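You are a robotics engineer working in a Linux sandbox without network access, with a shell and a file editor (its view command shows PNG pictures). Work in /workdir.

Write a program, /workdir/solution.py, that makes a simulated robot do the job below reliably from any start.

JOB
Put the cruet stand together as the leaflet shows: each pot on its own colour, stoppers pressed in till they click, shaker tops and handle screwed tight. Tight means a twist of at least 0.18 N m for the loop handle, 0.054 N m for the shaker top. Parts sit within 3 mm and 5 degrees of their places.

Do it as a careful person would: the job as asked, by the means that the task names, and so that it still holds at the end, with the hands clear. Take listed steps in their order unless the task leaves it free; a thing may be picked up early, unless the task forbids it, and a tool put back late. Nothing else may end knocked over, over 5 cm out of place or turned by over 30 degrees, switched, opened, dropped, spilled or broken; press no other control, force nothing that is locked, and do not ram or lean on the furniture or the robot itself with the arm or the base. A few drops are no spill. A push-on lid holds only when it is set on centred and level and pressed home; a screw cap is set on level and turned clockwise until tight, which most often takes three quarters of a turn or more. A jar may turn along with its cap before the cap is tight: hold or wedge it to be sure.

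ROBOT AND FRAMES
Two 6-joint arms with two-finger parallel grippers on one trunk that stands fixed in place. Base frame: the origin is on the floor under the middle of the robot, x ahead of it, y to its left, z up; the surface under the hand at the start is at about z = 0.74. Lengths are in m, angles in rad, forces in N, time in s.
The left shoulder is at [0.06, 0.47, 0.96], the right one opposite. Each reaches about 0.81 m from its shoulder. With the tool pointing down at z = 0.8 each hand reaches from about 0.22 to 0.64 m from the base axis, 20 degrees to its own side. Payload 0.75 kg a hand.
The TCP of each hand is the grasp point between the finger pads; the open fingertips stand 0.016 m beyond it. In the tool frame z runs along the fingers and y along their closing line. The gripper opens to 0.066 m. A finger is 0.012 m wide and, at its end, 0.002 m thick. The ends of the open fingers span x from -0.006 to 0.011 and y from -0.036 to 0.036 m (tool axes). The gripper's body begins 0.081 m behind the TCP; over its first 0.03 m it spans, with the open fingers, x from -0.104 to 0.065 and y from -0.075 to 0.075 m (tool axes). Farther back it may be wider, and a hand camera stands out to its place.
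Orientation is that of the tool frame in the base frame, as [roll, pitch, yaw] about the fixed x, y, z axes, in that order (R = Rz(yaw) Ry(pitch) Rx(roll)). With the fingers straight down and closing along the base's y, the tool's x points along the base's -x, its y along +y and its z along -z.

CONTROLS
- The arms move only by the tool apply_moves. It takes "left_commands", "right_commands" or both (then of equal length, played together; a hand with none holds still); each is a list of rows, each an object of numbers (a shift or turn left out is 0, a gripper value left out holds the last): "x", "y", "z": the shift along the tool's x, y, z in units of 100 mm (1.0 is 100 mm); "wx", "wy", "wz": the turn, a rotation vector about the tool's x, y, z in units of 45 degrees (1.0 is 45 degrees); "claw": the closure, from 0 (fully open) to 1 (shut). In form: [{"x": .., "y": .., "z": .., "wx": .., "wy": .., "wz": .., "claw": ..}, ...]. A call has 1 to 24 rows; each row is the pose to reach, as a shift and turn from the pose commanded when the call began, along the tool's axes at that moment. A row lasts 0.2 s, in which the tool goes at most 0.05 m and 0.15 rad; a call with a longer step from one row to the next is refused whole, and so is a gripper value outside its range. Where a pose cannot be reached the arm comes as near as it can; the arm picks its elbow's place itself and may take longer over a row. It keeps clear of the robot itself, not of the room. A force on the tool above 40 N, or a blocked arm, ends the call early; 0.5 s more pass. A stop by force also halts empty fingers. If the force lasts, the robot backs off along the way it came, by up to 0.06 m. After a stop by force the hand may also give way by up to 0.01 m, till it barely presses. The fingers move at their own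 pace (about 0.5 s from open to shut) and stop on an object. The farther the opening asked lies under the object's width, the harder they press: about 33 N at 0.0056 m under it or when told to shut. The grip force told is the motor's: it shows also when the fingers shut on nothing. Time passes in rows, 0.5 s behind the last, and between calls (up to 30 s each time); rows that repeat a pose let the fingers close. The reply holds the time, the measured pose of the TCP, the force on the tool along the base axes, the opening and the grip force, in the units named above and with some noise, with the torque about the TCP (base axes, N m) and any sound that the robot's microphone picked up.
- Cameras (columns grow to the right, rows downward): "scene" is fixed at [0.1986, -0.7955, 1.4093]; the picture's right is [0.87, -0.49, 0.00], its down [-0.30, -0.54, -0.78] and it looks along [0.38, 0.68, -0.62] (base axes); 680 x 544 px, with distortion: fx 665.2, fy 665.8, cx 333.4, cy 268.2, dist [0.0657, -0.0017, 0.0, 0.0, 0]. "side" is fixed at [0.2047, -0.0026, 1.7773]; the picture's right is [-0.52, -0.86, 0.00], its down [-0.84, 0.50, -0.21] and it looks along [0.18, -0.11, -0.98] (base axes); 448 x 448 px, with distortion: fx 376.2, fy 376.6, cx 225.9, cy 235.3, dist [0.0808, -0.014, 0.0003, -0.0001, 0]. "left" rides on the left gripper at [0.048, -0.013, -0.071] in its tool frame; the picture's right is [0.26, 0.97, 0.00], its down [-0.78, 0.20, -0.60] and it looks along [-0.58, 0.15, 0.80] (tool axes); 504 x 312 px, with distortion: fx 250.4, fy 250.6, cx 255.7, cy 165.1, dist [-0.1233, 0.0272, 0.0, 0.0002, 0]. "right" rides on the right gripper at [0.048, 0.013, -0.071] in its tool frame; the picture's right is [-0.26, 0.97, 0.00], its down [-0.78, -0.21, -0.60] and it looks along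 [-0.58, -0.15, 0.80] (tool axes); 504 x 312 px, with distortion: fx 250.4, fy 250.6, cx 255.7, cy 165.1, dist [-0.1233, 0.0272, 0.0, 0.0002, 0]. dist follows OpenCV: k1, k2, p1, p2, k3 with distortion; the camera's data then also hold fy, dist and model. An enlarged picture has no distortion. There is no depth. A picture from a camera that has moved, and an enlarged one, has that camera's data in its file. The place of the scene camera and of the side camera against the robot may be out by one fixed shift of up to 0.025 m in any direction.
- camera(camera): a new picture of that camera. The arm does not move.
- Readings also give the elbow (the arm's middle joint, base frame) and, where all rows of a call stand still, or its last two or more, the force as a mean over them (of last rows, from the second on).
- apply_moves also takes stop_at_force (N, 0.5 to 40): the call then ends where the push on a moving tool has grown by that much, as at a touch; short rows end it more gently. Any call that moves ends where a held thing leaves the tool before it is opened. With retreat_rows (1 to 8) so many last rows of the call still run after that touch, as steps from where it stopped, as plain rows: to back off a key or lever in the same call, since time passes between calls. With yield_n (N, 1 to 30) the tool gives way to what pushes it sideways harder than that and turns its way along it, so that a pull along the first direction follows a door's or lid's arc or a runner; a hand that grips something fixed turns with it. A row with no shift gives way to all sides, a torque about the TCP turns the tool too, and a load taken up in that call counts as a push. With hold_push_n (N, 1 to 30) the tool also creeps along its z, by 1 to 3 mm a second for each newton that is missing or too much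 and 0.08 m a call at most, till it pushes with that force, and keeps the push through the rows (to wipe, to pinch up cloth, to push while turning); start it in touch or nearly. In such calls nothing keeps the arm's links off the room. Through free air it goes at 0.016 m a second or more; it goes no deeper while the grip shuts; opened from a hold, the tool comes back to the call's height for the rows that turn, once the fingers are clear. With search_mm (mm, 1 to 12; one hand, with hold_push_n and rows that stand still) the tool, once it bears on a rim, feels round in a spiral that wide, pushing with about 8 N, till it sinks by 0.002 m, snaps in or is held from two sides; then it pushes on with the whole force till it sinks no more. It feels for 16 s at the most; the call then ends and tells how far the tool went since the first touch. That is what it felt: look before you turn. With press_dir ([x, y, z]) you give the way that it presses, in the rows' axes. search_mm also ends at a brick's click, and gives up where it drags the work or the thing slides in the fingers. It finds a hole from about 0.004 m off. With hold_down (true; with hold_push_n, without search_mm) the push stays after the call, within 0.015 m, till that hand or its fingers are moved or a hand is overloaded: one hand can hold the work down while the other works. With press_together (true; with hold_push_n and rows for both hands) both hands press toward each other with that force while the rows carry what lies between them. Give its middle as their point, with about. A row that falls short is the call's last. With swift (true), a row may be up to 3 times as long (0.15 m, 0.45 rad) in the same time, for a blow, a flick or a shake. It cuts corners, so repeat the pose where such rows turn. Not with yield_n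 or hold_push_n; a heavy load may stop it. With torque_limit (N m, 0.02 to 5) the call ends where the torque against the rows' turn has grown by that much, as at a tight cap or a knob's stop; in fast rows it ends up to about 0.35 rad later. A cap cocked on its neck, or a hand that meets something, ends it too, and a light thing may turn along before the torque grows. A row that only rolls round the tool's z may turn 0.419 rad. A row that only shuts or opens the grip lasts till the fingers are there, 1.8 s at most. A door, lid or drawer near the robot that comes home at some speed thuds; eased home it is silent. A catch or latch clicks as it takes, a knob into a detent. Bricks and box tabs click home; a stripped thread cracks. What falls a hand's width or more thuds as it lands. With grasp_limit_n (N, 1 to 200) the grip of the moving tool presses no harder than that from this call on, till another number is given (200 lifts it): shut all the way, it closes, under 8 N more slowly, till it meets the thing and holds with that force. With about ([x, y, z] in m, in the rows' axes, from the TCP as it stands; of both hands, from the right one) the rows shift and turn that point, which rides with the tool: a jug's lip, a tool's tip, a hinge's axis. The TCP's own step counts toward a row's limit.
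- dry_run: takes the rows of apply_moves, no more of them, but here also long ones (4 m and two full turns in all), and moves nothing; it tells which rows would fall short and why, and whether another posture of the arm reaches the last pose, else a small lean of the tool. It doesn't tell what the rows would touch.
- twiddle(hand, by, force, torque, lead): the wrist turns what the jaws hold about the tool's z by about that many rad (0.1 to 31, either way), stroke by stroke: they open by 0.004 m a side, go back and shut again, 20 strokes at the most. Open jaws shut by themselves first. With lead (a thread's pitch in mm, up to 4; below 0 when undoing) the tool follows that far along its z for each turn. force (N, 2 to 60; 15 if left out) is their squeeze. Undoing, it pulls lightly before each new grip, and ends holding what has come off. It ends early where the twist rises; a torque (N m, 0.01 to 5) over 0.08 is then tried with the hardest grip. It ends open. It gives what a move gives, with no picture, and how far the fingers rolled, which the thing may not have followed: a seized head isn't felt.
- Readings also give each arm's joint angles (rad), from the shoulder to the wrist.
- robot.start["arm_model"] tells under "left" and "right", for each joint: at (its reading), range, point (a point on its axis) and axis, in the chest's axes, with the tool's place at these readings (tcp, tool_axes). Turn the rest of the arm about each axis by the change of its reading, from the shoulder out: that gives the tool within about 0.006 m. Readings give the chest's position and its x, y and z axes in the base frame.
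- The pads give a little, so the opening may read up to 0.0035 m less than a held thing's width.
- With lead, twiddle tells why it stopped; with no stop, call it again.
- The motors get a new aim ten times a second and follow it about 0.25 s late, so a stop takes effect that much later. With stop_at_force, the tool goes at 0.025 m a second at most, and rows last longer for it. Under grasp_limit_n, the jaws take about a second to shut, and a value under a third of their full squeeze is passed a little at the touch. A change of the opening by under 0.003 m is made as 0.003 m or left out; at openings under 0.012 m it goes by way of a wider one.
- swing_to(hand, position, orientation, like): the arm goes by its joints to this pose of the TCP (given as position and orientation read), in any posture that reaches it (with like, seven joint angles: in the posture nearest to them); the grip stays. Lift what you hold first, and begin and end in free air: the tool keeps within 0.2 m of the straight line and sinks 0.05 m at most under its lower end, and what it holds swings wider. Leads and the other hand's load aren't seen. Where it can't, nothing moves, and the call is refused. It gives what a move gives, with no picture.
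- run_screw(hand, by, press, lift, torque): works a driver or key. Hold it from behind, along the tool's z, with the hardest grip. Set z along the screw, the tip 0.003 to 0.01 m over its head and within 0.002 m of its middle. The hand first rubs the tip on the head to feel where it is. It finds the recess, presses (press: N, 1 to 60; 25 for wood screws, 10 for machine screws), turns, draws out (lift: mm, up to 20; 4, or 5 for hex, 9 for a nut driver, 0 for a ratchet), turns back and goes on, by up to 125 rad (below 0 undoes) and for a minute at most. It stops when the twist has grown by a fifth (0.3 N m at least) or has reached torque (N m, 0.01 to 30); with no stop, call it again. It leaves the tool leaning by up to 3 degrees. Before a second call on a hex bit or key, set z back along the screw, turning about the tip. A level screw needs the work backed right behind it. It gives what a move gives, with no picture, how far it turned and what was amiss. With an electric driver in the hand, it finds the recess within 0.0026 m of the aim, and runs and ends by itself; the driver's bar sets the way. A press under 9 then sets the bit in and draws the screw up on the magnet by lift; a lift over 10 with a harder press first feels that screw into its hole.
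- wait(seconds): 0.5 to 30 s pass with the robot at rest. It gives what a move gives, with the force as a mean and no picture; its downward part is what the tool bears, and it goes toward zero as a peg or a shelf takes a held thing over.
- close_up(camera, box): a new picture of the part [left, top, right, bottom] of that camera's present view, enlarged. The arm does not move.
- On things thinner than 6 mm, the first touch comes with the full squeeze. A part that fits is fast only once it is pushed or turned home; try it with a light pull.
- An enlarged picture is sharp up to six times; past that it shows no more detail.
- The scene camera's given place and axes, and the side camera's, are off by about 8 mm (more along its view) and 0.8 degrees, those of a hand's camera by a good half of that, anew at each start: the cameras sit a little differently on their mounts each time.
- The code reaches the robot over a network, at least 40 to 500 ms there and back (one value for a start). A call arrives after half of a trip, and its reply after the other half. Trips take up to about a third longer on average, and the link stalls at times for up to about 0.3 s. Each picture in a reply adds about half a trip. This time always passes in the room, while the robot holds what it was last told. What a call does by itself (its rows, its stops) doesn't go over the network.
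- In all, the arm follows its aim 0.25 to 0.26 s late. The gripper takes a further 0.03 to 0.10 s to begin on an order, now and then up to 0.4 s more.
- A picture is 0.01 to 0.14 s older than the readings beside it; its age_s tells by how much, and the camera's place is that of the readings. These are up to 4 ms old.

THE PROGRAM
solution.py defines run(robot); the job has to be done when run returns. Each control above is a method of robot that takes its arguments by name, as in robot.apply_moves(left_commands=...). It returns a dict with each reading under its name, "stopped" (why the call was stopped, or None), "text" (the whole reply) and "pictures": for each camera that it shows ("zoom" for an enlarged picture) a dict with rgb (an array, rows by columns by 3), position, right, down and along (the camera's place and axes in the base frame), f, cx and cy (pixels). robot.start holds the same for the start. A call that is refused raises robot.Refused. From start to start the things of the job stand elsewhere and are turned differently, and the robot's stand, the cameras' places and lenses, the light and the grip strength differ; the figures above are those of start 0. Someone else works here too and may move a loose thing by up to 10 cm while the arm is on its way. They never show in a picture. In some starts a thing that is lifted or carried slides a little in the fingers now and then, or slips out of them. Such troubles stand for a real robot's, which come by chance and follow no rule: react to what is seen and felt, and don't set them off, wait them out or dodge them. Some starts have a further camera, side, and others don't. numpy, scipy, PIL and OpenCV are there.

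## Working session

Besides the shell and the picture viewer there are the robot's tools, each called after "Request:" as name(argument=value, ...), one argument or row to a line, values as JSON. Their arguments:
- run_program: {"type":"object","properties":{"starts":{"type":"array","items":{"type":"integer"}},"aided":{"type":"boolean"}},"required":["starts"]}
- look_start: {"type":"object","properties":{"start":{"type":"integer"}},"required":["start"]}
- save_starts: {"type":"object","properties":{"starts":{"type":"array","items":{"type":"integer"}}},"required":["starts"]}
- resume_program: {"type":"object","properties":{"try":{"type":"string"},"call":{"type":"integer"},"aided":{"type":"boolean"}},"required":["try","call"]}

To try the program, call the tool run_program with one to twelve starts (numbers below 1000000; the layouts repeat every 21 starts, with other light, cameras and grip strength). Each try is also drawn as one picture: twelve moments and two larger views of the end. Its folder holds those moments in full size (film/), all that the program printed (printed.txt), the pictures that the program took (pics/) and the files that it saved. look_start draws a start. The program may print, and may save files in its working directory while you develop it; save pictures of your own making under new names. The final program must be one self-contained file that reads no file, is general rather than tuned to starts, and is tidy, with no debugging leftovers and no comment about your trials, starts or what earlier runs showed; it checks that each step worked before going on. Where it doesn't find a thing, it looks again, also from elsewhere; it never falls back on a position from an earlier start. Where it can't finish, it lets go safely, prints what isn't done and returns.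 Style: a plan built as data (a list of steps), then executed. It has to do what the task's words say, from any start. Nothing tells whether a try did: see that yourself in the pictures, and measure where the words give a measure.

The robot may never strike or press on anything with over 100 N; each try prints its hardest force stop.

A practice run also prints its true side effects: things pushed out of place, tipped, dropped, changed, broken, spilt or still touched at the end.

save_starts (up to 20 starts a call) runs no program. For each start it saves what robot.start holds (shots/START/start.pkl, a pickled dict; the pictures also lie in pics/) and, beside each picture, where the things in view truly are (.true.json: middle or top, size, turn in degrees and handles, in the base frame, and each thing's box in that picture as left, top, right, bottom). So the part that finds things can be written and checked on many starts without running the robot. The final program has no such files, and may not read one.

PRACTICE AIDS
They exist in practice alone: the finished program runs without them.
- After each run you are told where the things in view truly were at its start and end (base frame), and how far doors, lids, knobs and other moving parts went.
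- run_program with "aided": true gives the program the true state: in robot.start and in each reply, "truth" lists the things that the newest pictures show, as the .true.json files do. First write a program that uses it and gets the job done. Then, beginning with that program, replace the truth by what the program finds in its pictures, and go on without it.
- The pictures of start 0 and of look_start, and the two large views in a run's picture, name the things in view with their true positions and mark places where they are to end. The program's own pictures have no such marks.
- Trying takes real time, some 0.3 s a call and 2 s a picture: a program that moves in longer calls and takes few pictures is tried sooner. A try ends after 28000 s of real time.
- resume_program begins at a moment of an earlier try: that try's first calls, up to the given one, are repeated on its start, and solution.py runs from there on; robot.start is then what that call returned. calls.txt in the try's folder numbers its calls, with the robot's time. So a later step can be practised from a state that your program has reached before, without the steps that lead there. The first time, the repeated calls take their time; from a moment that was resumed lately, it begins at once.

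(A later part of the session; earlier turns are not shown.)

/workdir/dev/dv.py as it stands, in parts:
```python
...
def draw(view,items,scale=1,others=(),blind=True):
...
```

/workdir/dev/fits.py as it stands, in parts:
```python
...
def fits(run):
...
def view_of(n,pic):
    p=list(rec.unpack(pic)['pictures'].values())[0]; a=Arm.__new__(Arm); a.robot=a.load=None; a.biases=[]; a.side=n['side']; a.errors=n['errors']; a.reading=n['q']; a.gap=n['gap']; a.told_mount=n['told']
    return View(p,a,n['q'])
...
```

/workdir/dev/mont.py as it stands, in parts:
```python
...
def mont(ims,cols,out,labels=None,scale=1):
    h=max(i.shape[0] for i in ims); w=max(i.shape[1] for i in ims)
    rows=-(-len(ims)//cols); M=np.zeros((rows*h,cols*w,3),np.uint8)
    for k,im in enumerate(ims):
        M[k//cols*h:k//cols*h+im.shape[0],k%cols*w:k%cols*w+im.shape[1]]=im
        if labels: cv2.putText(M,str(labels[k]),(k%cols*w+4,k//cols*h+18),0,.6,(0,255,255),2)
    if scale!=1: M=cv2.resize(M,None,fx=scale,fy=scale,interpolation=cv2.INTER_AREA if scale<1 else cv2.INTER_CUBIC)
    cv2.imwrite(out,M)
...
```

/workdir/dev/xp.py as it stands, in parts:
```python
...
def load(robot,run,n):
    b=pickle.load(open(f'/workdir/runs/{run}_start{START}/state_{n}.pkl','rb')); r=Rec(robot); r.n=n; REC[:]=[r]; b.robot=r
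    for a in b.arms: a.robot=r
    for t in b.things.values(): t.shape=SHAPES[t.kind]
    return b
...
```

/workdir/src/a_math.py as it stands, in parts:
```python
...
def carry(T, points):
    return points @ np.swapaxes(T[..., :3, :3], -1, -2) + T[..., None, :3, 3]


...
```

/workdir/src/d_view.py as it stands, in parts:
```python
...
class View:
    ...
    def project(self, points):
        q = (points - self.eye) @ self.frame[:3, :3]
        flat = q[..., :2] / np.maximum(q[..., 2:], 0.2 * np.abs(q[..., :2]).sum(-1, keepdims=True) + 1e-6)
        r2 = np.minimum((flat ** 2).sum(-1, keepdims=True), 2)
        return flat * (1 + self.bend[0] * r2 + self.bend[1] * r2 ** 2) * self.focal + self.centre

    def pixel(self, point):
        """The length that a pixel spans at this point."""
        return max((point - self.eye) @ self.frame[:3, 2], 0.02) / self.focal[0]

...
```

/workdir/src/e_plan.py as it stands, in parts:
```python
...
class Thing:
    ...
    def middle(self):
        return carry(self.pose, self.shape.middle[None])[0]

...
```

View /workdir/tmp/m.png

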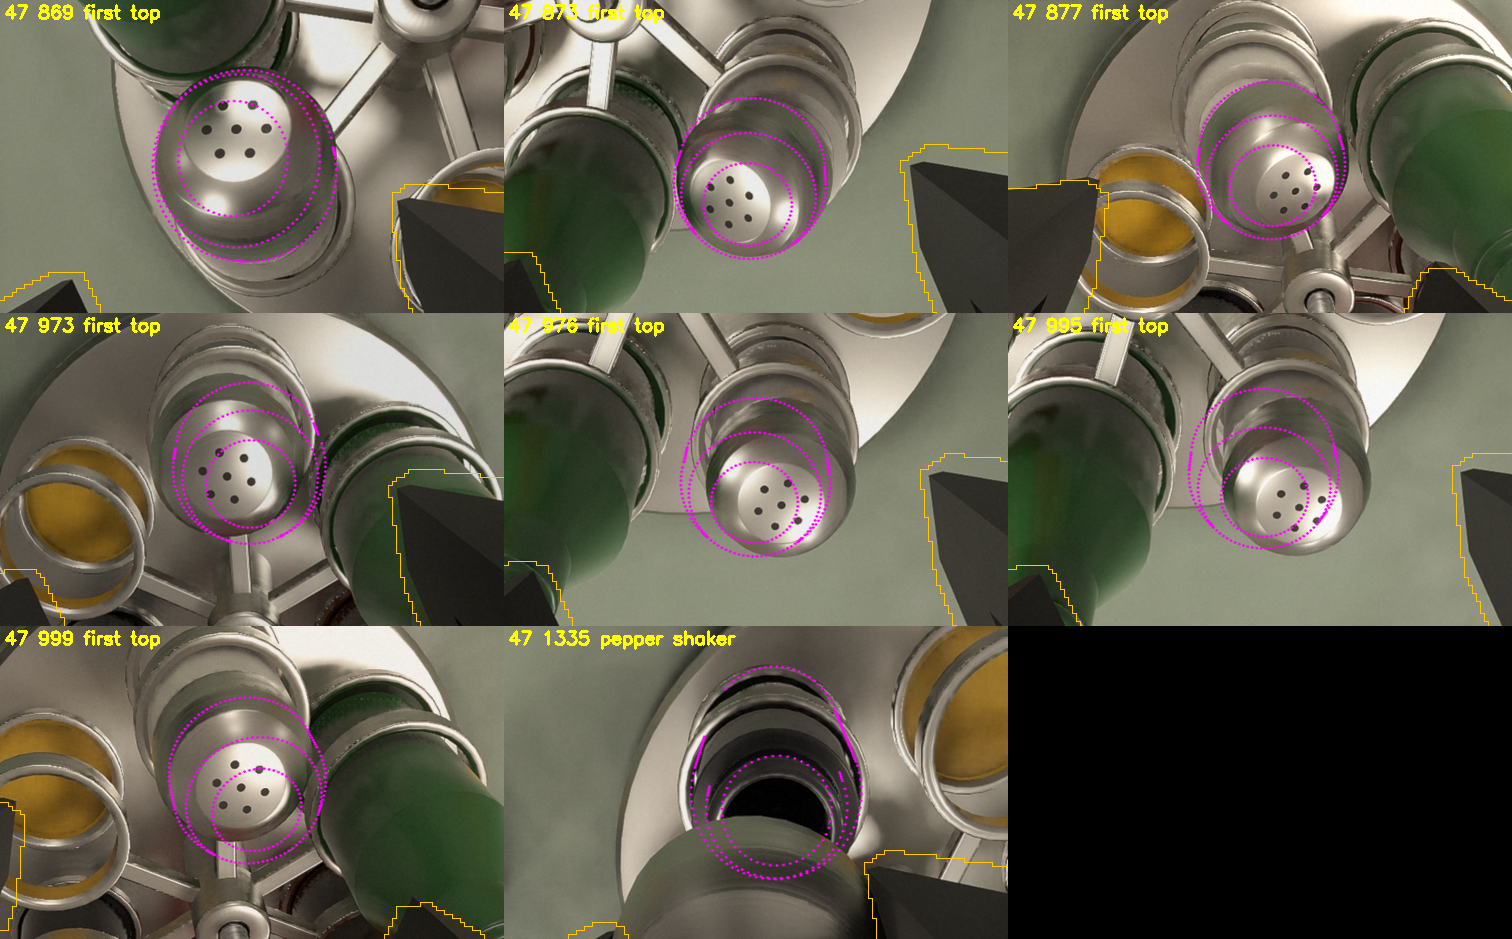

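```bash
cd /workdir && for s in 43 49 62; do echo "#### $s"; awk '/== fit first top/,/== fit crock/' runs/026_start$s/log.txt | grep -v "far \|slid\|review\|plan" | cut -c1-170; done; echo; sed -n 270,292p runs/026_start47/log.txt | cut -c1-170
```

```text
#### 43
[619 910] == fit first top
[624 920] measure first top sup 0.65 share 1.00  [ 0.42 -1.    0.76] [ 0.01 -0.07 -0.  ]
[630 926] take first top right miss [ 0.64 -0.55 -1.04] gap 34.2 of 52 at [ 0.79  0.97 10.07] tilt 20 q [  60.   50.   72.  -19.   43. -128.] [-2.1 -4.4  1.2]
[635 939] in_hand first top sup 0.71 share 0.89 [ 0.22 -1.11  1.11] [ 0.39 -0.04 -0.11]
[637 942] measure salt shaker sup 0.68 share 0.46  [ 0.78  5.33 -0.21] [ 0.73 -0.34  0.04]
[640 945] probe [0. 0. 0.] from [0.45 0.07 4.01]
[642 947]     push 3 [-0.96  0.61  3.65] [ 1.4 -0.2  9.3]
[642 947]   at [-0.57  0.74  0.65] [ 1.4 -0.2  9.3]
[648 953] probe [2.2 0.  0. ] from [2.14 0.68 0.73]
[650 955]     push 3 [0.85 1.06 3.73] [1.7 2.7 8. ]
[650 955]   at [3.06 1.86 0.77] [1.7 2.7 8. ]
[655 960] probe [-1.1   1.91  0.  ] from [-1.59  1.83  1.76]
[657 962]     push 3 [1.08 0.98 3.6 ] [1.8 1.7 7.6]
[657 962]   at [-0.42  2.89  0.62] [1.8 1.7 7.6]
[663 967] probe [-1.1  -1.91  0.  ] from [-2.   -2.13  2.  ]
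[665 969]     push 3 [ 0.03 -1.53 -0.67] [2.2 1.5 5.2]
[665 969]   at [-2.   -3.65 -3.66] [2.2 1.5 5.2]
[666 970]   down [-0.62 -2.57 -0.56] [-3.7 -3.5  3.3]
[672 976] measure first top sup 0.69 share 1.00  [ 0.37 -3.37 -0.46] [-0.26  0.14  0.  ]
[672 976] sits first top [ 0.42 -3.4  -0.46] 0.3
[672 976] == screw first top
[672 976] sweep right [ 45.96  40.35  74.44   0.    65.21 -49.04] 55.9571125457453
[686 995] stroke gap 34.7 push 8.0 [-0.82  0.09 -1.02] [ 2.   2.1 13.5]
[693 1004]    idle 0.04 [0.01 0.03 0.01 0.07 0.01 0.01 0.01] [-1.05 -1.03 -2.1 ] [1.  1.5 9.4] gap 34.4
[701 1013] stroke gap 34.2 push 12.3 [-1.66  1.18 -1.21] [ 0.3  0.3 12.8]
[708 1022]    idle 0.04 [ 0.    0.03  0.06  0.03  0.06 -0.02  0.01] [-2.54  0.47 -2.28] [ 1.3  0.9 14. ] gap 34.2
[716 1030] stroke gap 34.2 push 11.2 [-0.89 -0.23 -0.96] [-2.7 -0.6 12.4]
[723 1039]    idle 0.04 [0.04 0.02 0.05 0.06 0.07 0.02 0.06] [-1.72 -0.04 -2.16] [ 0.6  1.4 12.4] gap 34.2
[730 1047] stroke gap 34.2 push 10.8 [-1.45 -0.44 -1.02] [-1.3 -1.  13.3]
[737 1056]    idle 0.04 [0.02 0.   0.02 0.02 0.01 0.05 0.03] [-3.26  0.33 -2.72] [-1.2 -0.2 11.5] gap 34.2
[744 1064] stroke gap 34.2 push 12.4 [-0.81 -0.7  -1.06] [-2.2 -1.  16.7]
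[751 1074]    idle 0.04 [0.03 0.05 0.01 0.02 0.08 0.02 0.05] [-0.68 -0.81 -2.31] [ 1.4  1.5 13.9] gap 34.2
[758 1082] stroke gap 34.4 push 11.9 [-0.74 -0.41 -0.95] [-2.2 -1.  15.2]
[761 1086]    idle 0.04 [0.11 0.18 0.18] [-0.38 -0.78 -1.72] [ 0.3  1.1 14.9] gap 34.2
[770 1102] inspect first top 0.66  [-0.65 -2.34 -0.52] [ 0.36  0.31 -4.45]
[770 1102] == fit second top
[774 1110] measure second top sup 0.63 share 1.00  [-0.98  0.5   0.08] [ 0.01  0.04 -0.31]
[779 1116] take second top right miss [-0.57 -0.46 -0.71] gap 35.0 of 52 at [2.23 0.34 8.54] tilt 10 q [ 55.  37.  98. -14.  44.  86.] [-0.2  0.5  3.8]
[783 1121] in_hand second top sup 0.64 share 0.93 [0.06 0.15 0.65] [0.11 0.28 0.12]
[785 1123] measure pepper shaker sup 0.63 share 0.75  [-0.28 -0.37 -0.5 ] [-0.27  0.52  0.04]
[787 1126] probe [0. 0. 0.] from [-0.09 -0.56  2.98]
[788 1128]   at [ 0.16 -0.48 -4.09] [1.6 1.5 6.2]
[789 1128]   down [ 0.22 -0.41 -1.17] [1.3 0.  5.7]
[795 1134] measure second top sup 0.75 share 1.00  [ 0.64 -0.71 -1.01] [ 0.46  0.16 -0.92]
[795 1134] sits second top [ 0.56 -0.68 -1.01] 0.5
[795 1134] == screw second top
[795 1134] sweep right [ 35.    40.38  74.38   0.    65.24 -65.  ] 49.99881557253904
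[811 1153] stroke gap 34.7 push 13.1 [ 0.43  0.55 -1.05] [ 3.4  0.6 14.6]
[819 1163]    idle 0.04 [0.04 0.05 0.04 0.07 0.08 0.01 0.   0.09] [-0.58  0.48 -1.92] [ 2.3  0.3 11.5] gap 34.7
[828 1173] stroke gap 34.4 push 14.2 [ 0.59 -1.01 -0.72] [ 3.3  1.7 16.5]
[836 1183]    idle 0.04 [0.04 0.06 0.06 0.04 0.04 0.   0.04 0.07] [-0.95 -0.41 -1.6 ] [ 3.5  2.3 14.4] gap 34.4
[844 1193] stroke gap 34.7 push 13.3 [ 1.07  0.11 -0.9 ] [ 2.8  2.9 15.2]
[852 1203]    idle 0.04 [0.05 0.04 0.03 0.07 0.07 0.05 0.03 0.06] [-0.74  0.87 -1.91] [-0.6  0.7 13.2] gap 34.7
[859 1211] stroke gap 34.7 push 10.8 [0.83 0.62 0.29] [ 3.9  3.1 13. ]
[867 1221]    idle 0.04 [0.03 0.05 0.05 0.04 0.05 0.01 0.04 0.06] [-0.38  0.41 -0.38] [ 1.3  1.6 10.3] gap 34.7
[874 1230] stroke gap 34.4 push 12.8 [-0.77 -0.05 -0.86] [-2.4 -0.2 15.8]
[882 1240]    idle 0.04 [0.05 0.04 0.02 0.07 0.11 0.13 0.16 0.24] [-1.44  1.27 -2.77] [-0.6  0.5 12.2] gap 34.2
[891 1251] inspect second top 0.70  [0.52 0.68 0.27] [-0.01  0.25 -2.79]
[891 1251] == fit crock
#### 49
[574 772] == fit first top
[579 784] measure first top sup 0.69 share 1.00  [ 0.21 -1.02  1.34] [ 0.04 -0.02 -0.  ]
[586 791] take first top right miss [-1.02 -0.39  0.02] gap 34.4 of 52 at [-0.66  0.36  8.28] tilt 20 q [  63.   54.   65.  -15.   45. -140.] [-2.7 -5.8  2.2]
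[590 795] in_hand first top sup 0.70 share 0.92 [-0.26 -0.03  1.73] [-0.22 -0.1   0.15]
[592 797] measure salt shaker sup 0.61 share 0.18  [2.77 0.42 0.15] [0.88 0.06 0.14]
[595 800] probe [0. 0. 0.] from [-0.43  0.33  6.7 ]
[597 802]     push 3 [-0.04 -0.38  4.34] [2.4 2.  6.1]
[597 802]   at [-0.44 -0.11  1.38] [2.4 2.  6.1]
[601 805] probe [2.2 0.  0. ] from [2.8  0.06 3.27]
[603 807]     push 3 [ 0.85 -0.12  3.2 ] [-0.7 -0.3  7.5]
[603 807]   at [ 3.63 -0.1   0.19] [-0.7 -0.3  7.5]
[607 810] probe [-1.1   1.91  0.  ] from [-1.12  2.01  2.4 ]
[609 812]     push 3 [ 0.45 -0.55  5.24] [ 0.6 -0.4  6.9]
[609 812]   at [-0.64  1.39  2.24] [ 0.6 -0.4  6.9]
[616 818] probe [-1.1  -1.91  0.  ] from [-1.76 -2.24  2.27]
[617 819]   at [-0.78 -1.55 -1.81] [-1.2 -1.7  1.7]
[618 820]   down [-0.11 -0.6   1.11] [-3.  -3.8  1. ]
[624 825] measure first top sup 0.73 share 1.00  [-0.42 -1.24 -0.32] [ 0.28 -0.32 -0.  ]
[624 825] sits first top [-0.35 -1.21 -0.32] 0.4
[624 825] == screw first top
[624 825] sweep right [45.44 48.47 59.2  -0.   72.33 30.44] 135.43780424044607
[639 843] stroke gap 35.0 push 12.2 [ 0.1  -0.13 -0.39] [-2.2 -0.6 13.8]
[646 852]    idle 0.06 [-0.01 -0.03  0.01 -0.03 -0.03  0.01 -0.01] [-0.37 -1.11 -1.32] [ 1.2  1.3 12.2] gap 35.0
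[653 859] stroke gap 34.7 push 11.8 [-1.51  1.16 -0.55] [-2.8 -0.8 14.6]
[660 867]    idle 0.06 [-0.01  0.02 -0.01  0.01  0.    0.    0.05] [-1.94  0.58 -1.48] [-0.5 -1.3 13.6] gap 34.7
[668 875] stroke gap 34.7 push 12.3 [ 0.87 -0.66 -0.37] [ 3.3  3.8 16. ]
[675 884]    idle 0.06 [-0.01 -0.02 -0.03 -0.01  0.   -0.03  0.01] [-0.17 -2.43 -1.37] [-0.1 -0.3 14.7] gap 34.7
[684 892] stroke gap 35.0 push 8.0 [-0.19 -0.4  -0.32] [ 3.2  3.2 12.8]
[691 900]    idle 0.06 [ 0.   -0.02 -0.01  0.   -0.02  0.   -0.05] [-1.6  -1.78 -1.19] [-1.3 -2.8 10.8] gap 35.0
[698 908] stroke gap 34.7 push 11.8 [ 0.   -0.18 -0.28] [-0.8 -0.9 15.8]
[705 916]    idle 0.06 [-0.03 -0.01  0.01 -0.01 -0.02 -0.04 -0.03] [-0.34 -0.82 -1.44] [-2.3 -1.3 14.1] gap 34.7
[715 926] stroke gap 34.7 push 12.8 [ 0.14 -1.03 -0.59] [ 0.5  1.9 14. ]
[721 933]    idle 0.06 [0.05 0.16 0.13 0.13 0.11 0.11] [-0.85 -2.56 -1.13] [ 0.2  0.6 16.6] gap 34.7
[730 947] inspect first top 0.68  [-0.16  1.56  0.42] [-0.08  0.06  1.65]
[730 947] == fit second top
[735 959] measure second top sup 0.71 share 1.00  [0.49 0.4  1.2 ] [-0.04  0.18 -0.05]
[741 964] miss [-2.31  5.68 -2.91] [-1.   0.1  2.2]
[742 966] TROUBLE Trouble('the fingers do not get round the second top')
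[751 979] measure second top sup 0.73 share 1.00  [-1.17 -1.88  1.05] [ 0.04 -0.03 -0.07]
[758 986] take second top left miss [-0.51  1.14  2.13] gap 34.7 of 52 at [ 1.77  0.77 10.06] tilt 40 q [-26.  33. 122. -68.  43. -38.] [-1.1  2.3  5. ]
[763 998] in_hand second top sup 0.72 share 0.94 [ 0.26 -0.14  1.85] [-0.44 -0.01 -0.23]
[765 1001] measure pepper shaker sup 0.93 share 0.28  [ 0.85  1.04 -0.02] [-0.04 -0.07  0.02]
[770 1005] probe [0. 0. 0.] from [-0.15  0.5   2.03]
[772 1007]     push 3 [ 0.2  -0.49  2.25] [ 2.8 -3.9  5.6]
[772 1007]   at [ 0.09 -0.04 -0.66] [ 2.8 -3.9  5.6]
[774 1009]     push 8 [-0.58 -0.61  2.35] [ 0.6 -0.3  8.9]
[774 1009]   down [-0.78 -0.11  2.41] [ 0.6 -0.3  8.9]
[780 1014] measure second top sup 0.75 share 1.00  [-0.09 -0.25  1.88] [0.37 0.14 0.65]
[780 1014] sits second top [-0.16 -0.25  1.88] 0.4
[780 1014] == screw second top
[780 1014] sweep right [44.9  30.7  92.51 -0.   56.79 34.9 ] 139.90187968426795
[798 1039] stroke gap 34.4 push 12.8 [ 0.05 -0.41 -0.32] [ 1.3  0.1 14.4]
[805 1047]    idle 0.07 [-0.01  0.02 -0.04 -0.06  0.04 -0.03 -0.06] [-1.69 -2.41 -1.65] [-0.8 -0.9 13.4] gap 34.4
[812 1054] stroke gap 34.7 push 11.4 [ 0.11 -1.25  0.4 ] [ 0.9  2.5 15.6]
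[819 1062]    idle 0.07 [-0.07 -0.04 -0.04 -0.07 -0.04 -0.04 -0.04] [-0.82 -2.59 -0.47] [-0.4  0.7 11.3] gap 34.7
[827 1070] stroke gap 34.7 push 13.9 [ 0.58 -1.08 -0.88] [ 1.   0.9 13.3]
[834 1078]    idle 0.07 [-0.01 -0.04 -0.04 -0.03 -0.04 -0.03 -0.01] [-1.27 -3.24 -2.03] [-0.2 -0.3 15.6] gap 34.7
[841 1086] stroke gap 35.0 push 11.2 [ 0.14  0.21 -0.15] [ 3.6  1.9 13.8]
[848 1094]    idle 0.07 [ 0.01 -0.04  0.01 -0.03 -0.01 -0.01 -0.01] [-1.23 -1.3  -1.39] [ 1.5  1.6 11. ] gap 35.0
[857 1103] stroke gap 35.0 push 8.0 [-0.23  0.12 -0.08] [ 1.4  2.6 13.7]
[864 1111]    idle 0.07 [-0.04  0.01 -0.01 -0.04  0.01 -0.01  0.04] [-2.55 -2.1  -0.72] [-0.2  0.6 13.2] gap 35.0
[872 1119] stroke gap 35.0 push 10.1 [ 0.32 -0.33 -0.31] [ 1.3  1.4 14.1]
[878 1126]    idle 0.07 [0.07 0.1  0.11 0.12 0.14 0.12] [-1.17 -3.03 -3.18] [-1.5 -0.9 10.2] gap 34.4
[888 1145] inspect second top 0.67  [-1.65  0.14  1.73] [-0.36  0.14  2.23]
[888 1145] == fit crock
#### 62
[643 914] == fit first top
[647 922] measure first top sup 0.69 share 1.00  [-0.35  0.15  0.66] [-0.07  0.06 -0.09]
[654 929] take first top right miss [-0.77 -1.77 -0.12] gap 34.9 of 52 at [ 1.64 -2.84  8.99] tilt 10 q [61. 52. 66. -0. 52.  1.] [-1.7 -2.4  1.8]
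[658 934] in_hand first top sup 0.62 share 0.92 [-0.73 -0.2   1.78] [-0.21  0.35  0.15]
[660 936] measure salt shaker sup 0.72 share 0.72  [-1.16 -0.5   0.27] [-0.21  0.21  0.06]
[663 940] probe [0. 0. 0.] from [-0.47 -0.82  4.71]
[664 941]   at [-0.83 -0.14 -2.22] [ 0.4 -0.1  4.7]
[665 942]   down [-0.32  0.21  0.77] [-0.7 -3.1  1. ]
[671 947] measure first top sup 0.65 share 1.00  [ 0.15  0.05 -0.11] [-0.11 -0.26 -0.21]
[671 947] sits first top [ 0.17  0.01 -0.11] 0.3
[671 947] == screw first top
[671 947] sweep right [51.15 51.71 52.76 -0.   75.53 21.15] 131.14989921743108
[685 962] stroke gap 34.9 push 12.8 [-0.88 -0.09 -0.68] [-0.9  1.4 14.8]
[693 972]    idle 0.04 [-0.01 -0.03  0.02  0.01  0.03 -0.02  0.03  0.05] [-0.84 -0.45 -1.87] [ 0.  -0.4 13.1] gap 34.9
[699 980] stroke gap 34.2 push 8.0 [-0.06 -0.67 -1.02] [ 1.9  2.3 12.6]
[707 990]    idle 0.04 [ 0.02  0.   -0.02 -0.01  0.02  0.08  0.02  0.01] [ 0.39 -0.12 -1.99] [ 2.5  2.4 13.2] gap 34.0
[714 998] stroke gap 34.7 push 14.7 [-1.93  0.55 -0.99] [-1. -2. 16.]
[722 1008]    idle 0.04 [-0.02 -0.02  0.03  0.01  0.03 -0.03  0.    0.04] [-1.9   0.08 -1.92] [ 0.6  0.2 16.1] gap 34.7
[730 1017] stroke gap 34.9 push 12.7 [ 0.36 -0.75  0.2 ] [ 0.2  0.8 14.8]
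[738 1027]    idle 0.04 [ 0.   -0.02 -0.01  0.06  0.02  0.02  0.07  0.07] [-0.31 -2.77 -0.96] [-1.6 -1.2 14.1] gap 34.9
[745 1035] stroke gap 34.2 push 13.1 [-0.49  0.78  0.12] [-0.9  0.  14.1]
[753 1044]    idle 0.04 [-0.02  0.03  0.01 -0.01  0.01  0.09  0.14  0.18] [-1.92 -1.54 -0.9 ] [-1.5 -1.8 15.7] gap 34.2
[760 1052] stroke gap 34.7 push 11.1 [ 0.1   0.18 -0.4 ] [ 1.5  4.7 13.7]
[762 1054]    idle 0.04 [0.11 0.22] [-0.33 -0.15 -1.88] [ 3.3  5.3 13.1] gap 34.0
[771 1067] inspect first top 0.67  [ 0.62 -0.37  0.32] [-0.37  0.4   1.09]
[771 1067] == fit second top
[775 1074] measure second top sup 0.62 share 1.00  [-0.24  0.01  1.1 ] [0.05 0.19 0.14]
[781 1081] take second top right miss [ 0.93  0.71 -1.57] gap 34.2 of 52 at [ 1.95  3.13 10.21] tilt 10 q [29. 56. 58. -2. 56. 10.] [-4.8 -2.9  2.7]
[785 1087] in_hand second top sup 0.64 share 0.89 [ 1.18 -0.05  3.99] [ 0.43 -1.29 -0.35]
[787 1089] measure pepper shaker sup 0.63 share 0.86  [-0.25  0.52  0.16] [-1.14  0.68  0.01]
[792 1095] probe [0. 0. 0.] from [ 0.87 -0.89  0.87]
[794 1097]     push 3 [-0.46 -0.43  1.26] [-0.3 -0.1  2.3]
[794 1097]   at [ 0.43 -1.33 -1.74] [-0.3 -0.1  2.3]
[795 1098]   down [ 0.57 -0.91  1.24] [-3.  -3.9  0.9]
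[801 1103] measure second top sup 0.66 share 1.00  [ 0.18 -0.13  0.5 ] [-0.15 -0.07 -0.51]
[801 1103] sits second top [ 0.18 -0.16  0.5 ] 0.2
[801 1103] == screw second top
[801 1103] sweep right [48.34 32.79 88.5  -0.   58.71 18.34] 123.33527385763018
[815 1119] stroke gap 34.9 push 8.0 [-0.16  0.03 -0.49] [-0.3  2.5 12.6]
[822 1128]    idle 0.03 [-0.01  0.    0.01  0.    0.01 -0.01  0.01] [-0.8  -0.03 -1.71] [-0.2  2.6 11.8] gap 34.9
[829 1135] stroke gap 34.9 push 10.8 [ 0.09  0.34 -0.22] [-1.7 -1.2 13.9]
[836 1144]    idle 0.03 [ 0.02  0.01  0.01  0.02  0.01  0.   -0.02] [-0.35 -1.15 -1.18] [-0.8  0.1 16.9] gap 34.9
[842 1151] stroke gap 34.9 push 8.0 [-0.52 -0.2  -0.39] [-0.4  1.8 14.2]
[849 1160]    idle 0.03 [ 0.05  0.04  0.   -0.04  0.01  0.01  0.02] [-0.8   0.15 -1.22] [-0.5  1.5  9.1] gap 34.9
[857 1169] stroke gap 34.9 push 11.3 [-0.07 -0.45 -0.08] [ 0.3  3.6 12.6]
[864 1178]    idle 0.03 [-0.03  0.02  0.02 -0.01  0.02  0.01  0.03] [-0.62 -1.38 -1.08] [-2.  -0.8 15. ] gap 34.9
[870 1186] stroke gap 34.9 push 8.0 [-0.38  0.48 -0.22] [ 2.   3.3 13.3]
[877 1194]    idle 0.03 [0.01 0.01 0.07 0.05 0.05 0.02 0.  ] [-0.81  0.5  -1.1 ] [1.1 2.1 9.7] gap 34.9
[883 1201] stroke gap 34.9 push 8.0 [-0.08 -0.36 -0.29] [-0.3  3.3 12.4]
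[888 1208]    idle 0.03 [0.06 0.13 0.12 0.18 0.19] [-0.34 -1.77 -0.89] [-0.4  1.3  9.6] gap 34.9
[898 1225] inspect second top 0.64  [1.32 0.47 1.3 ] [-0.22 -0.1   2.62]
[898 1225] == fit crock

[739 1080]   down [ 0.23 -1.74  1.91] [0.  1.4 3.3]
[745 1086]     far 0.66 after 0.66
[745 1086] measure pepper shaker sup 0.66 share 0.86  [-1.26 -1.63  1.41] [-1.91  0.34 -0.25]
[745 1086] sits pepper shaker [-1.93 -2.41  1.43] 1.9
[745 1086] == fit first top
[745 1086] plan first top direct 0.5 pick 0.1 put 0.2
[749 1091]     far 0.61 after 0.61
[749 1091] measure first top sup 0.61 share 1.00 P [-0.22  0.69  0.78] [-0.02 -0.01  0.  ]
[751 1093] review lid 0.85/1.0
[755 1098] take first top right miss [1.17 0.21 1.04] gap 35.0 of 52 at [ 0.15 -0.31  7.64] tilt 20 q [ 37.  32. 112.  -1.  57.  -2.] [2.  0.4 4.2]
[759 1106] in_hand first top sup 0.72 share 0.91 [-0.87 -0.22  1.95] [ 0.07 -0.07 -0.36]
[761 1108]     far 0.47 after 0.47
[761 1108] measure salt shaker sup 0.47 share 0.39  [ 1.52 -1.29 -0.01] [-0.07  0.43  0.01]
[764 1111] probe [0. 0. 0.] from [ 0.26 -0.92  4.43]
[766 1113]     push 3 [0.58 0.71 4.24] [1.1 0.9 6.7]
[766 1113]   at [ 0.84 -0.13  1.23] [1.1 0.9 6.7]
[772 1119] probe [2.2 0.  0. ] from [ 2.11 -0.22  1.66]
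[774 1121]     push 3 [0.4  0.96 3.66] [-0.6 -0.7  6.3]
[774 1121]   at [2.49 0.8  0.66] [-0.6 -0.7  6.3]
[780 1126] probe [-1.1   1.91  0.  ] from [-0.84  2.63  2.01]
[782 1128]     push 3 [-0.3  -0.13  2.92] [0.  0.1 5.4]
[782 1128]   at [-1.12  2.47 -0.08] [0.  0.1 5.4]
[788 1134] probe [-1.1  -1.91  0.  ] from [-1.33 -1.35  1.74]
```

```bash
cd /workdir && sed -n 236,272p runs/026_start47/log.txt | cut -c1-170; OMP_NUM_THREADS=1 python3 dev/fits.py 026_start47 690:800 026_start43 637 026_start49 592
```

```text
[656 969] measure sauce cruet sup 0.84 share 0.51  [-0.42  0.33  0.27] [ 0.07 -0.16 -0.01]
[660 974] probe [0. 0. 0.] from [ 0.03 -0.8  -0.56]
[661 975]   at [ 0.16 -0.86 -9.54] [ 0.2 -0.9  3.4]
[662 976]   down [0.53 0.21 0.75] [-1.  -3.2  4. ]
[668 981] measure sauce stopper sup 0.84 share 0.83  [-0.12 -0.38  0.81] [-0.17  0.79 -1.08]
[668 981] sits sauce stopper [-0.36 -0.43  0.81] 0.8
[668 981] == click sauce stopper
[673 991]     HEARD snap
[673 991]   press 8 [ 0.74 -0.44  0.11  0.11  0.28 -0.05] [-0.2 -1.4 10.9]
[675 993] == fit salt shaker
[675 993] plan salt shaker direct 4.4 pick 0.8 put 0.5
[681 1008] measure salt shaker sup 0.78 share 1.00  [-1.57 -0.67  0.17] [-0.12  0.2   0.24]
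[683 1009] review
[689 1016] take salt shaker left miss [-0.51  0.4   0.55] gap 35.0 of 52 at [ 0.57  0.02 11.84] tilt 30 q [-36.  67.  33.  11.  51. 158.] [-7.8  5.   0.7]
[693 1022] in_hand salt shaker sup 0.79 share 0.93 [-0.67  0.13  0.64] [ 0.38  0.35 -0.  ]
[695 1024]     far 0.66 after 0.66
[695 1024] measure gallery sup 0.66 share 0.51  [ 1.55 -0.21  0.18] [0.02 0.04 0.35]
[701 1030] probe [0. 0. 0.] from [ 0.14 -0.13  2.97]
[702 1032]   at [-0.35 -0.82 -9.6 ] [ 0.  -0.4  1.1]
[705 1035]   down [ 0.68 -0.3   2.04] [0.1 0.8 3.8]
[711 1040] measure salt shaker sup 0.83 share 0.94  [1.   0.21 0.92] [0.28 1.28 2.21]
[711 1040] sits salt shaker [0.31 0.11 0.93] 1.3
[711 1040] == fit pepper shaker
[711 1040] plan pepper shaker direct 1.1 pick 0.0 put 0.5
[717 1055]     far 0.64 after 0.64
[717 1055] measure pepper shaker sup 0.64 share 1.00  [-0.64  0.89  0.18] [-0.06  0.02  0.37]
[719 1057] review liner 0.71/1.0 lid 0.78/0.8
[724 1063] take pepper shaker right miss [-0.49 -0.26  0.84] gap 34.7 of 52 at [ 2.84 -0.67  8.08] tilt 0 q [38. 32. 98. -0. 51. -4.] [-1.1 -1.1  4.2]
[728 1068] in_hand pepper shaker sup 0.64 share 0.88 [1.45 0.18 1.83] [-0.05 -0.06  0.28]
[728 1068]     slid sup 0.64 share 0.88 [1.45 0.18 1.83] [-0.05 -0.06  0.28]
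[730 1070]     far 0.62 after 0.62
[730 1070] measure gallery sup 0.62 share 0.42  [-1.69  0.13 -0.06] [-0.04  0.02  0.42]
[735 1075] probe [0. 0. 0.] from [-0.87 -2.28  0.5 ]
[736 1077]   at [-0.83 -1.52 -8.1 ] [ 0.5 -0.5  0.9]
[739 1080]   down [ 0.23 -1.74  1.91] [0.  1.4 3.3]
[745 1086]     far 0.66 after 0.66
[745 1086] measure pepper shaker sup 0.66 share 0.86  [-1.26 -1.63  1.41] [-1.91  0.34 -0.25]
```

View /workdir/tmp/m.png

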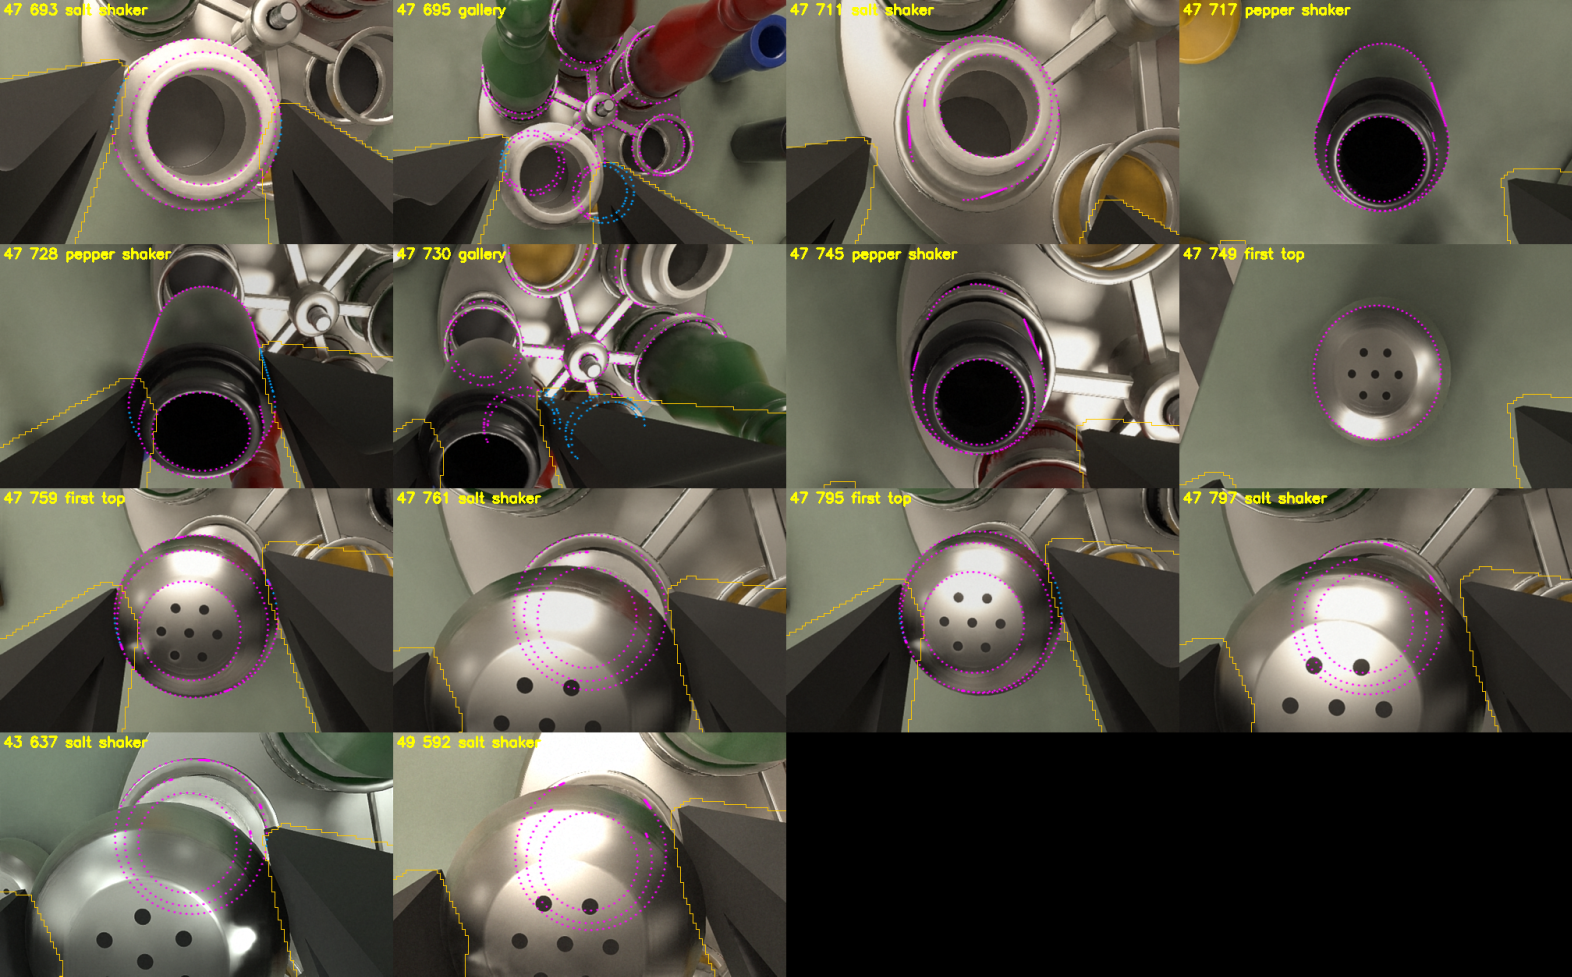

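```bash
cd /workdir && cat dev/dv.py | head -60; cat dev/dim2.py | head -70; python3 - <<'EOF'
import json,glob
t=json.load(open(glob.glob('shots/0/pics/*scene*.true.json')[0]))
for x in (t if isinstance(t,list) else t.get('things',t)):
    print(x)
EOF
```

```text
import sys; sys.path[:0]=['/workdir/src','/workdir/dev']
from d_view import *; import rec; from mont import mont
np.set_printoptions(precision=2,suppress=True,linewidth=220)
RUNS={s:f'009_start{s}' if s<32 else f'010_start{s}' for s in range(21,42)}
def dataset(s):
    L=rec.read(RUNS[s]); st=L[0][2]; arms={h:Arm(type('R',(),dict(start=st)),h) for h in SHOULDER}; rig=Rig(list(arms.values())); out={'survey':[],'cal':[]}
    for i,l in enumerate(L):
        if l[0]=='note' and l[1]['tag'] in out:
            n=l[1]; pics=[list(rec.unpack(m[2])['pictures'].values())[0] for m in L[i+1:i+(6 if n['tag']=='survey' else 3)]]
            a=arms[n['side']]; a.reading=n['q']; a.gap=n['gap']; out[n['tag']].append([View(p,a) for p in pics])
    truth={}
    for l in L:
        for t in l[2].get('truth',[]): truth[(t['name'],round(t['centre'][0],2),round(t['centre'][1],2))]=t
    return rig,out,list(truth.values())
def draw(view,items,scale=1,others=(),blind=True):
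    im=view.rgb[:,:,::-1].copy()
    m=np.isfinite(view.veil).repeat(4,0).repeat(4,1)[:im.shape[0],:im.shape[1]].astype(np.uint8)
    if blind: im[cv2.morphologyEx(m,cv2.MORPH_GRADIENT,np.ones((2,2)))>0]=(0,200,255)
    im=cv2.resize(im,None,fx=scale,fy=scale,interpolation=cv2.INTER_CUBIC)
    for shape,T in items:
        P,_=view.outline(shape,T,others)
        for u,ok in zip((view.project(carry(T,P))+.5)*scale-.5,view.shows(carry(T,P))):
            if abs(u).max()<1e4: cv2.circle(im,tuple(int(round(a*8)) for a in u),6,(255,0,255) if ok else (255,160,0),-1,cv2.LINE_AA,3)
    return im
def closeups(run):
    L=rec.read(run); st=rec.unpack(L[0][2]); out=[]
    for i,l in enumerate(L):
        if l[0]=='note' and l[1]['tag']=='close':
            n=l[1]; a=Arm(type('R',(),dict(start=st)),n['side']); a.errors=n['errors']+(run[:3]=='011')*.0007*np.eye(15)[8]; a.reading=n['q']; a.gap=n['gap']
            out.append((n['name'],View(rec.unpack(L[i+1][2])['pictures']['zoom'],a)))
    return out
def fitto(im,w=400):
    k=w/max(im.shape[:2]); return cv2.resize(im,None,fx=k,fy=k,interpolation=cv2.INTER_AREA if k<1 else cv2.INTER_CUBIC)
from dim import *
build=lambda k,d:c_shape.build(k,d).polished() if k in POL else c_shape.build(k,d)
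def refit(k,d,D,iters=5,fixed=(),sig=1.5):
    d=dict(d); d0=dict(d); names=[n for n in d if n not in fixed]; n=len(names)
    for it in range(iters):
        sh=build(k,d); alt=[build(k,dict(d,**{m:d[m]+.15})) for m in names]; A=np.eye(n)/sig**2; b=-A@np.array([d[m]-d0[m] for m in names]); sup=[]
        for x in D:
            v=x['view']; f=Fit(v,sh,x['pose'],x['spread'],x['oth'],prior=x['prior'],reach=1.3*MM)
            if f.support<.3: continue
            x['pose']=f.pose; x['support']=f.support; sup.append(f.support); P,uv,nrm,res,w,J=f.detail; uv,nrm=v.trace(f.pose,P,np.zeros_like(P))[0],nrm; G=np.zeros((len(P),n))
            px=v.pixel(carry(f.pose,sh.middle[None])[0])/MM
            for j,a in enumerate(alt):
                P2,t2=v.outline(a,f.pose); u2,n2=v.trace(f.pose,P2,t2); dist,i=cKDTree(P2).query(P)
                G[:,j]=np.where(dist<1.3*MM,((u2[i]-uv)*nrm).sum(1)/.15,0); G[np.abs(G[:,j])*px>2.5,j]=0
            W=w/max(1,.2/px)**2/max(1,len(P)/60); JW=J.T*W; H=np.linalg.inv(JW@J+np.diag(x['spread']**-2.)); L=JW@G
            A+=G.T*W@G-L.T@H@L; b+=G.T*W@res-L.T@H@(JW@res-gap_between(x['prior'],f.pose)/x['spread']**2)
        step=np.linalg.solve(A,b)
        for m,s in zip(names,step): d[m]=round(float(d[m]+np.clip(1.3*s,-1,1)),2)
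        for m in d:
            if m in('c','ci','co','ch','hc','cn','cf'): d[m]=max(d[m],.2)
    print(k,'sup %.2f n %d'%(np.mean(sup),len(sup)),' '.join('%s %.2f(%+.1f~%.1f)'%(m,d[m],d[m]-d0[m],e) for m,e in zip(names,np.sqrt(np.diag(np.linalg.inv(A))))))
    return d
if __name__=='__main__':
    D=pickle.load(open('tmp/dim.pkl','rb')); out=json.load(open('dev/DIM.json')) if os.path.exists('dev/DIM.json') else {}
    for k in sys.argv[1:]:
        out[k]=refit(k,DIM[k],[x for x in D if x["kind"]==k],7,("h","zf","H") if k=="base" else ("shiny",))
    json.dump(out,open('dev/DIM.json','w')); pickle.dump(D,open('tmp/dim.pkl','wb'))
{'name': 'cruet base', 'centre': [0.631, -0.092, 0.777], 'size': [0.171, 0.172, 0.074], 'yaw': 91.0, 'tilt': 0, 'foot_top_z': [0.74, 0.814], 'box': [303, 226, 409, 298]}
{'name': 'spacer collar', 'centre': [0.356, -0.363, 0.755], 'size': [0.02, 0.019, 0.03], 'yaw': -88.0, 'tilt': 0, 'foot_top_z': [0.74, 0.77], 'box': [264, 436, 283, 466]}
{'name': 'ring gallery', 'centre': [0.549, 0.096, 0.75], 'size': [0.147, 0.159, 0.02], 'yaw': 93.0, 'tilt': 0, 'foot_top_z': [0.74, 0.76], 'box': [218, 201, 299, 248]}
{'name': 'oil cruet', 'centre': [0.598, -0.263, 0.794], 'size': [0.042, 0.041, 0.108], 'yaw': -116.0, 'tilt': 0, 'foot_top_z': [0.74, 0.848], 'box': [383, 272, 416, 345]}
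{'name': 'vinegar cruet', 'centre': [0.577, -0.342, 0.794], 'size': [0.042, 0.041, 0.108], 'yaw': -126.0, 'tilt': 0, 'foot_top_z': [0.74, 0.848], 'box': [402, 312, 438, 389]}
{'name': 'sauce cruet', 'centre': [0.711, -0.421, 0.794], 'size': [0.042, 0.041, 0.108], 'yaw': -6.0, 'tilt': 0, 'foot_top_z': [0.74, 0.848], 'box': [519, 314, 563, 391]}
{'name': 'salt shaker', 'centre': [0.634, -0.421, 0.77], 'size': [0.036, 0.035, 0.061], 'yaw': 70.0, 'tilt': 0, 'foot_top_z': [0.74, 0.801], 'box': [476, 361, 511, 412]}
{'name': 'mustard crock', 'centre': [0.494, -0.359, 0.766], 'size': [0.036, 0.035, 0.052], 'yaw': -59.0, 'tilt': 0, 'foot_top_z': [0.74, 0.792], 'box': [357, 372, 388, 421]}
{'name': 'mustard liner', 'centre': [0.421, -0.42, 0.765], 'size': [0.036, 0.035, 0.051], 'yaw': 39.0, 'tilt': 0, 'foot_top_z': [0.74, 0.791], 'box': [330, 431, 363, 482]}
{'name': 'mustard lid', 'centre': [0.528, -0.423, 0.753], 'size': [0.036, 0.035, 0.027], 'yaw': -69.0, 'tilt': 0, 'foot_top_z': [0.74, 0.767], 'box': [408, 418, 439, 445]}
{'name': 'pepper shaker', 'centre': [0.691, -0.294, 0.77], 'size': [0.036, 0.035, 0.061], 'yaw': 60.0, 'tilt': 0, 'foot_top_z': [0.74, 0.801], 'box': [450, 289, 481, 335]}
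{'name': 'loop handle', 'centre': [0.306, -0.06, 0.747], 'size': [0.052, 0.024, 0.143], 'yaw': 34.0, 'tilt': 92, 'foot_top_z': [0.731, 0.762], 'box': [109, 294, 197, 341]}
{'name': 'oil stopper', 'centre': [0.364, 0.24, 0.75], 'size': [0.021, 0.021, 0.035], 'yaw': 133.0, 'tilt': 92, 'foot_top_z': [0.737, 0.763], 'box': [125, 197, 141, 213]}
{'name': 'vinegar stopper', 'centre': [0.291, 0.032, 0.75], 'size': [0.021, 0.021, 0.035], 'yaw': -155.0, 'tilt': 92, 'foot_top_z': [0.737, 0.763], 'box': [114, 275, 136, 291]}
{'name': 'sauce stopper', 'centre': [0.307, 0.184, 0.75], 'size': [0.021, 0.021, 0.035], 'yaw': -41.0, 'tilt': 92, 'foot_top_z': [0.738, 0.762], 'box': [102, 222, 116, 240]}
{'name': 'shaker top', 'centre': [0.443, -0.28, 0.75], 'size': [0.036, 0.035, 0.02], 'yaw': 12.0, 'tilt': 0, 'foot_top_z': [0.74, 0.76], 'box': [293, 367, 320, 394]}
```

```bash
cd /workdir && cat > tmp/t2.py <<'EOF'
import sys; sys.path[:0]=['/workdir/src','/workdir/dev']
from fits import *
ims=[];lab=[]
for run,pics in (('026_start49',(763,751,590)),('026_start62',(785,775,658)),('026_start43',(783,774,795))):
    for n,pic in fits(run):
        if n['pic'] in pics:
            v=view_of(n,pic); sh=SHAPES['top']
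            im=draw(v,[(sh,n['pose'])],2,blind=False); c=(v.project(carry(n['pose'],sh.middle[None]))[0]*2).astype(int); r=int(0.023/v.pixel(n['pose'][:3,3])*2)
            im=cv2.copyMakeBorder(im,400,400,400,400,0)[400+c[1]-r:400+c[1]+r,400+c[0]-r:400+c[0]+r]
            ims.append(cv2.resize(im,(520,520))); lab.append('%s %d %s'%(run[9:],n['pic'],n['how']))
mont(ims,3,'tmp/m.png',lab)
EOF
OMP_NUM_THREADS=1 python3 tmp/t2.py
```

```text
(no output)
```

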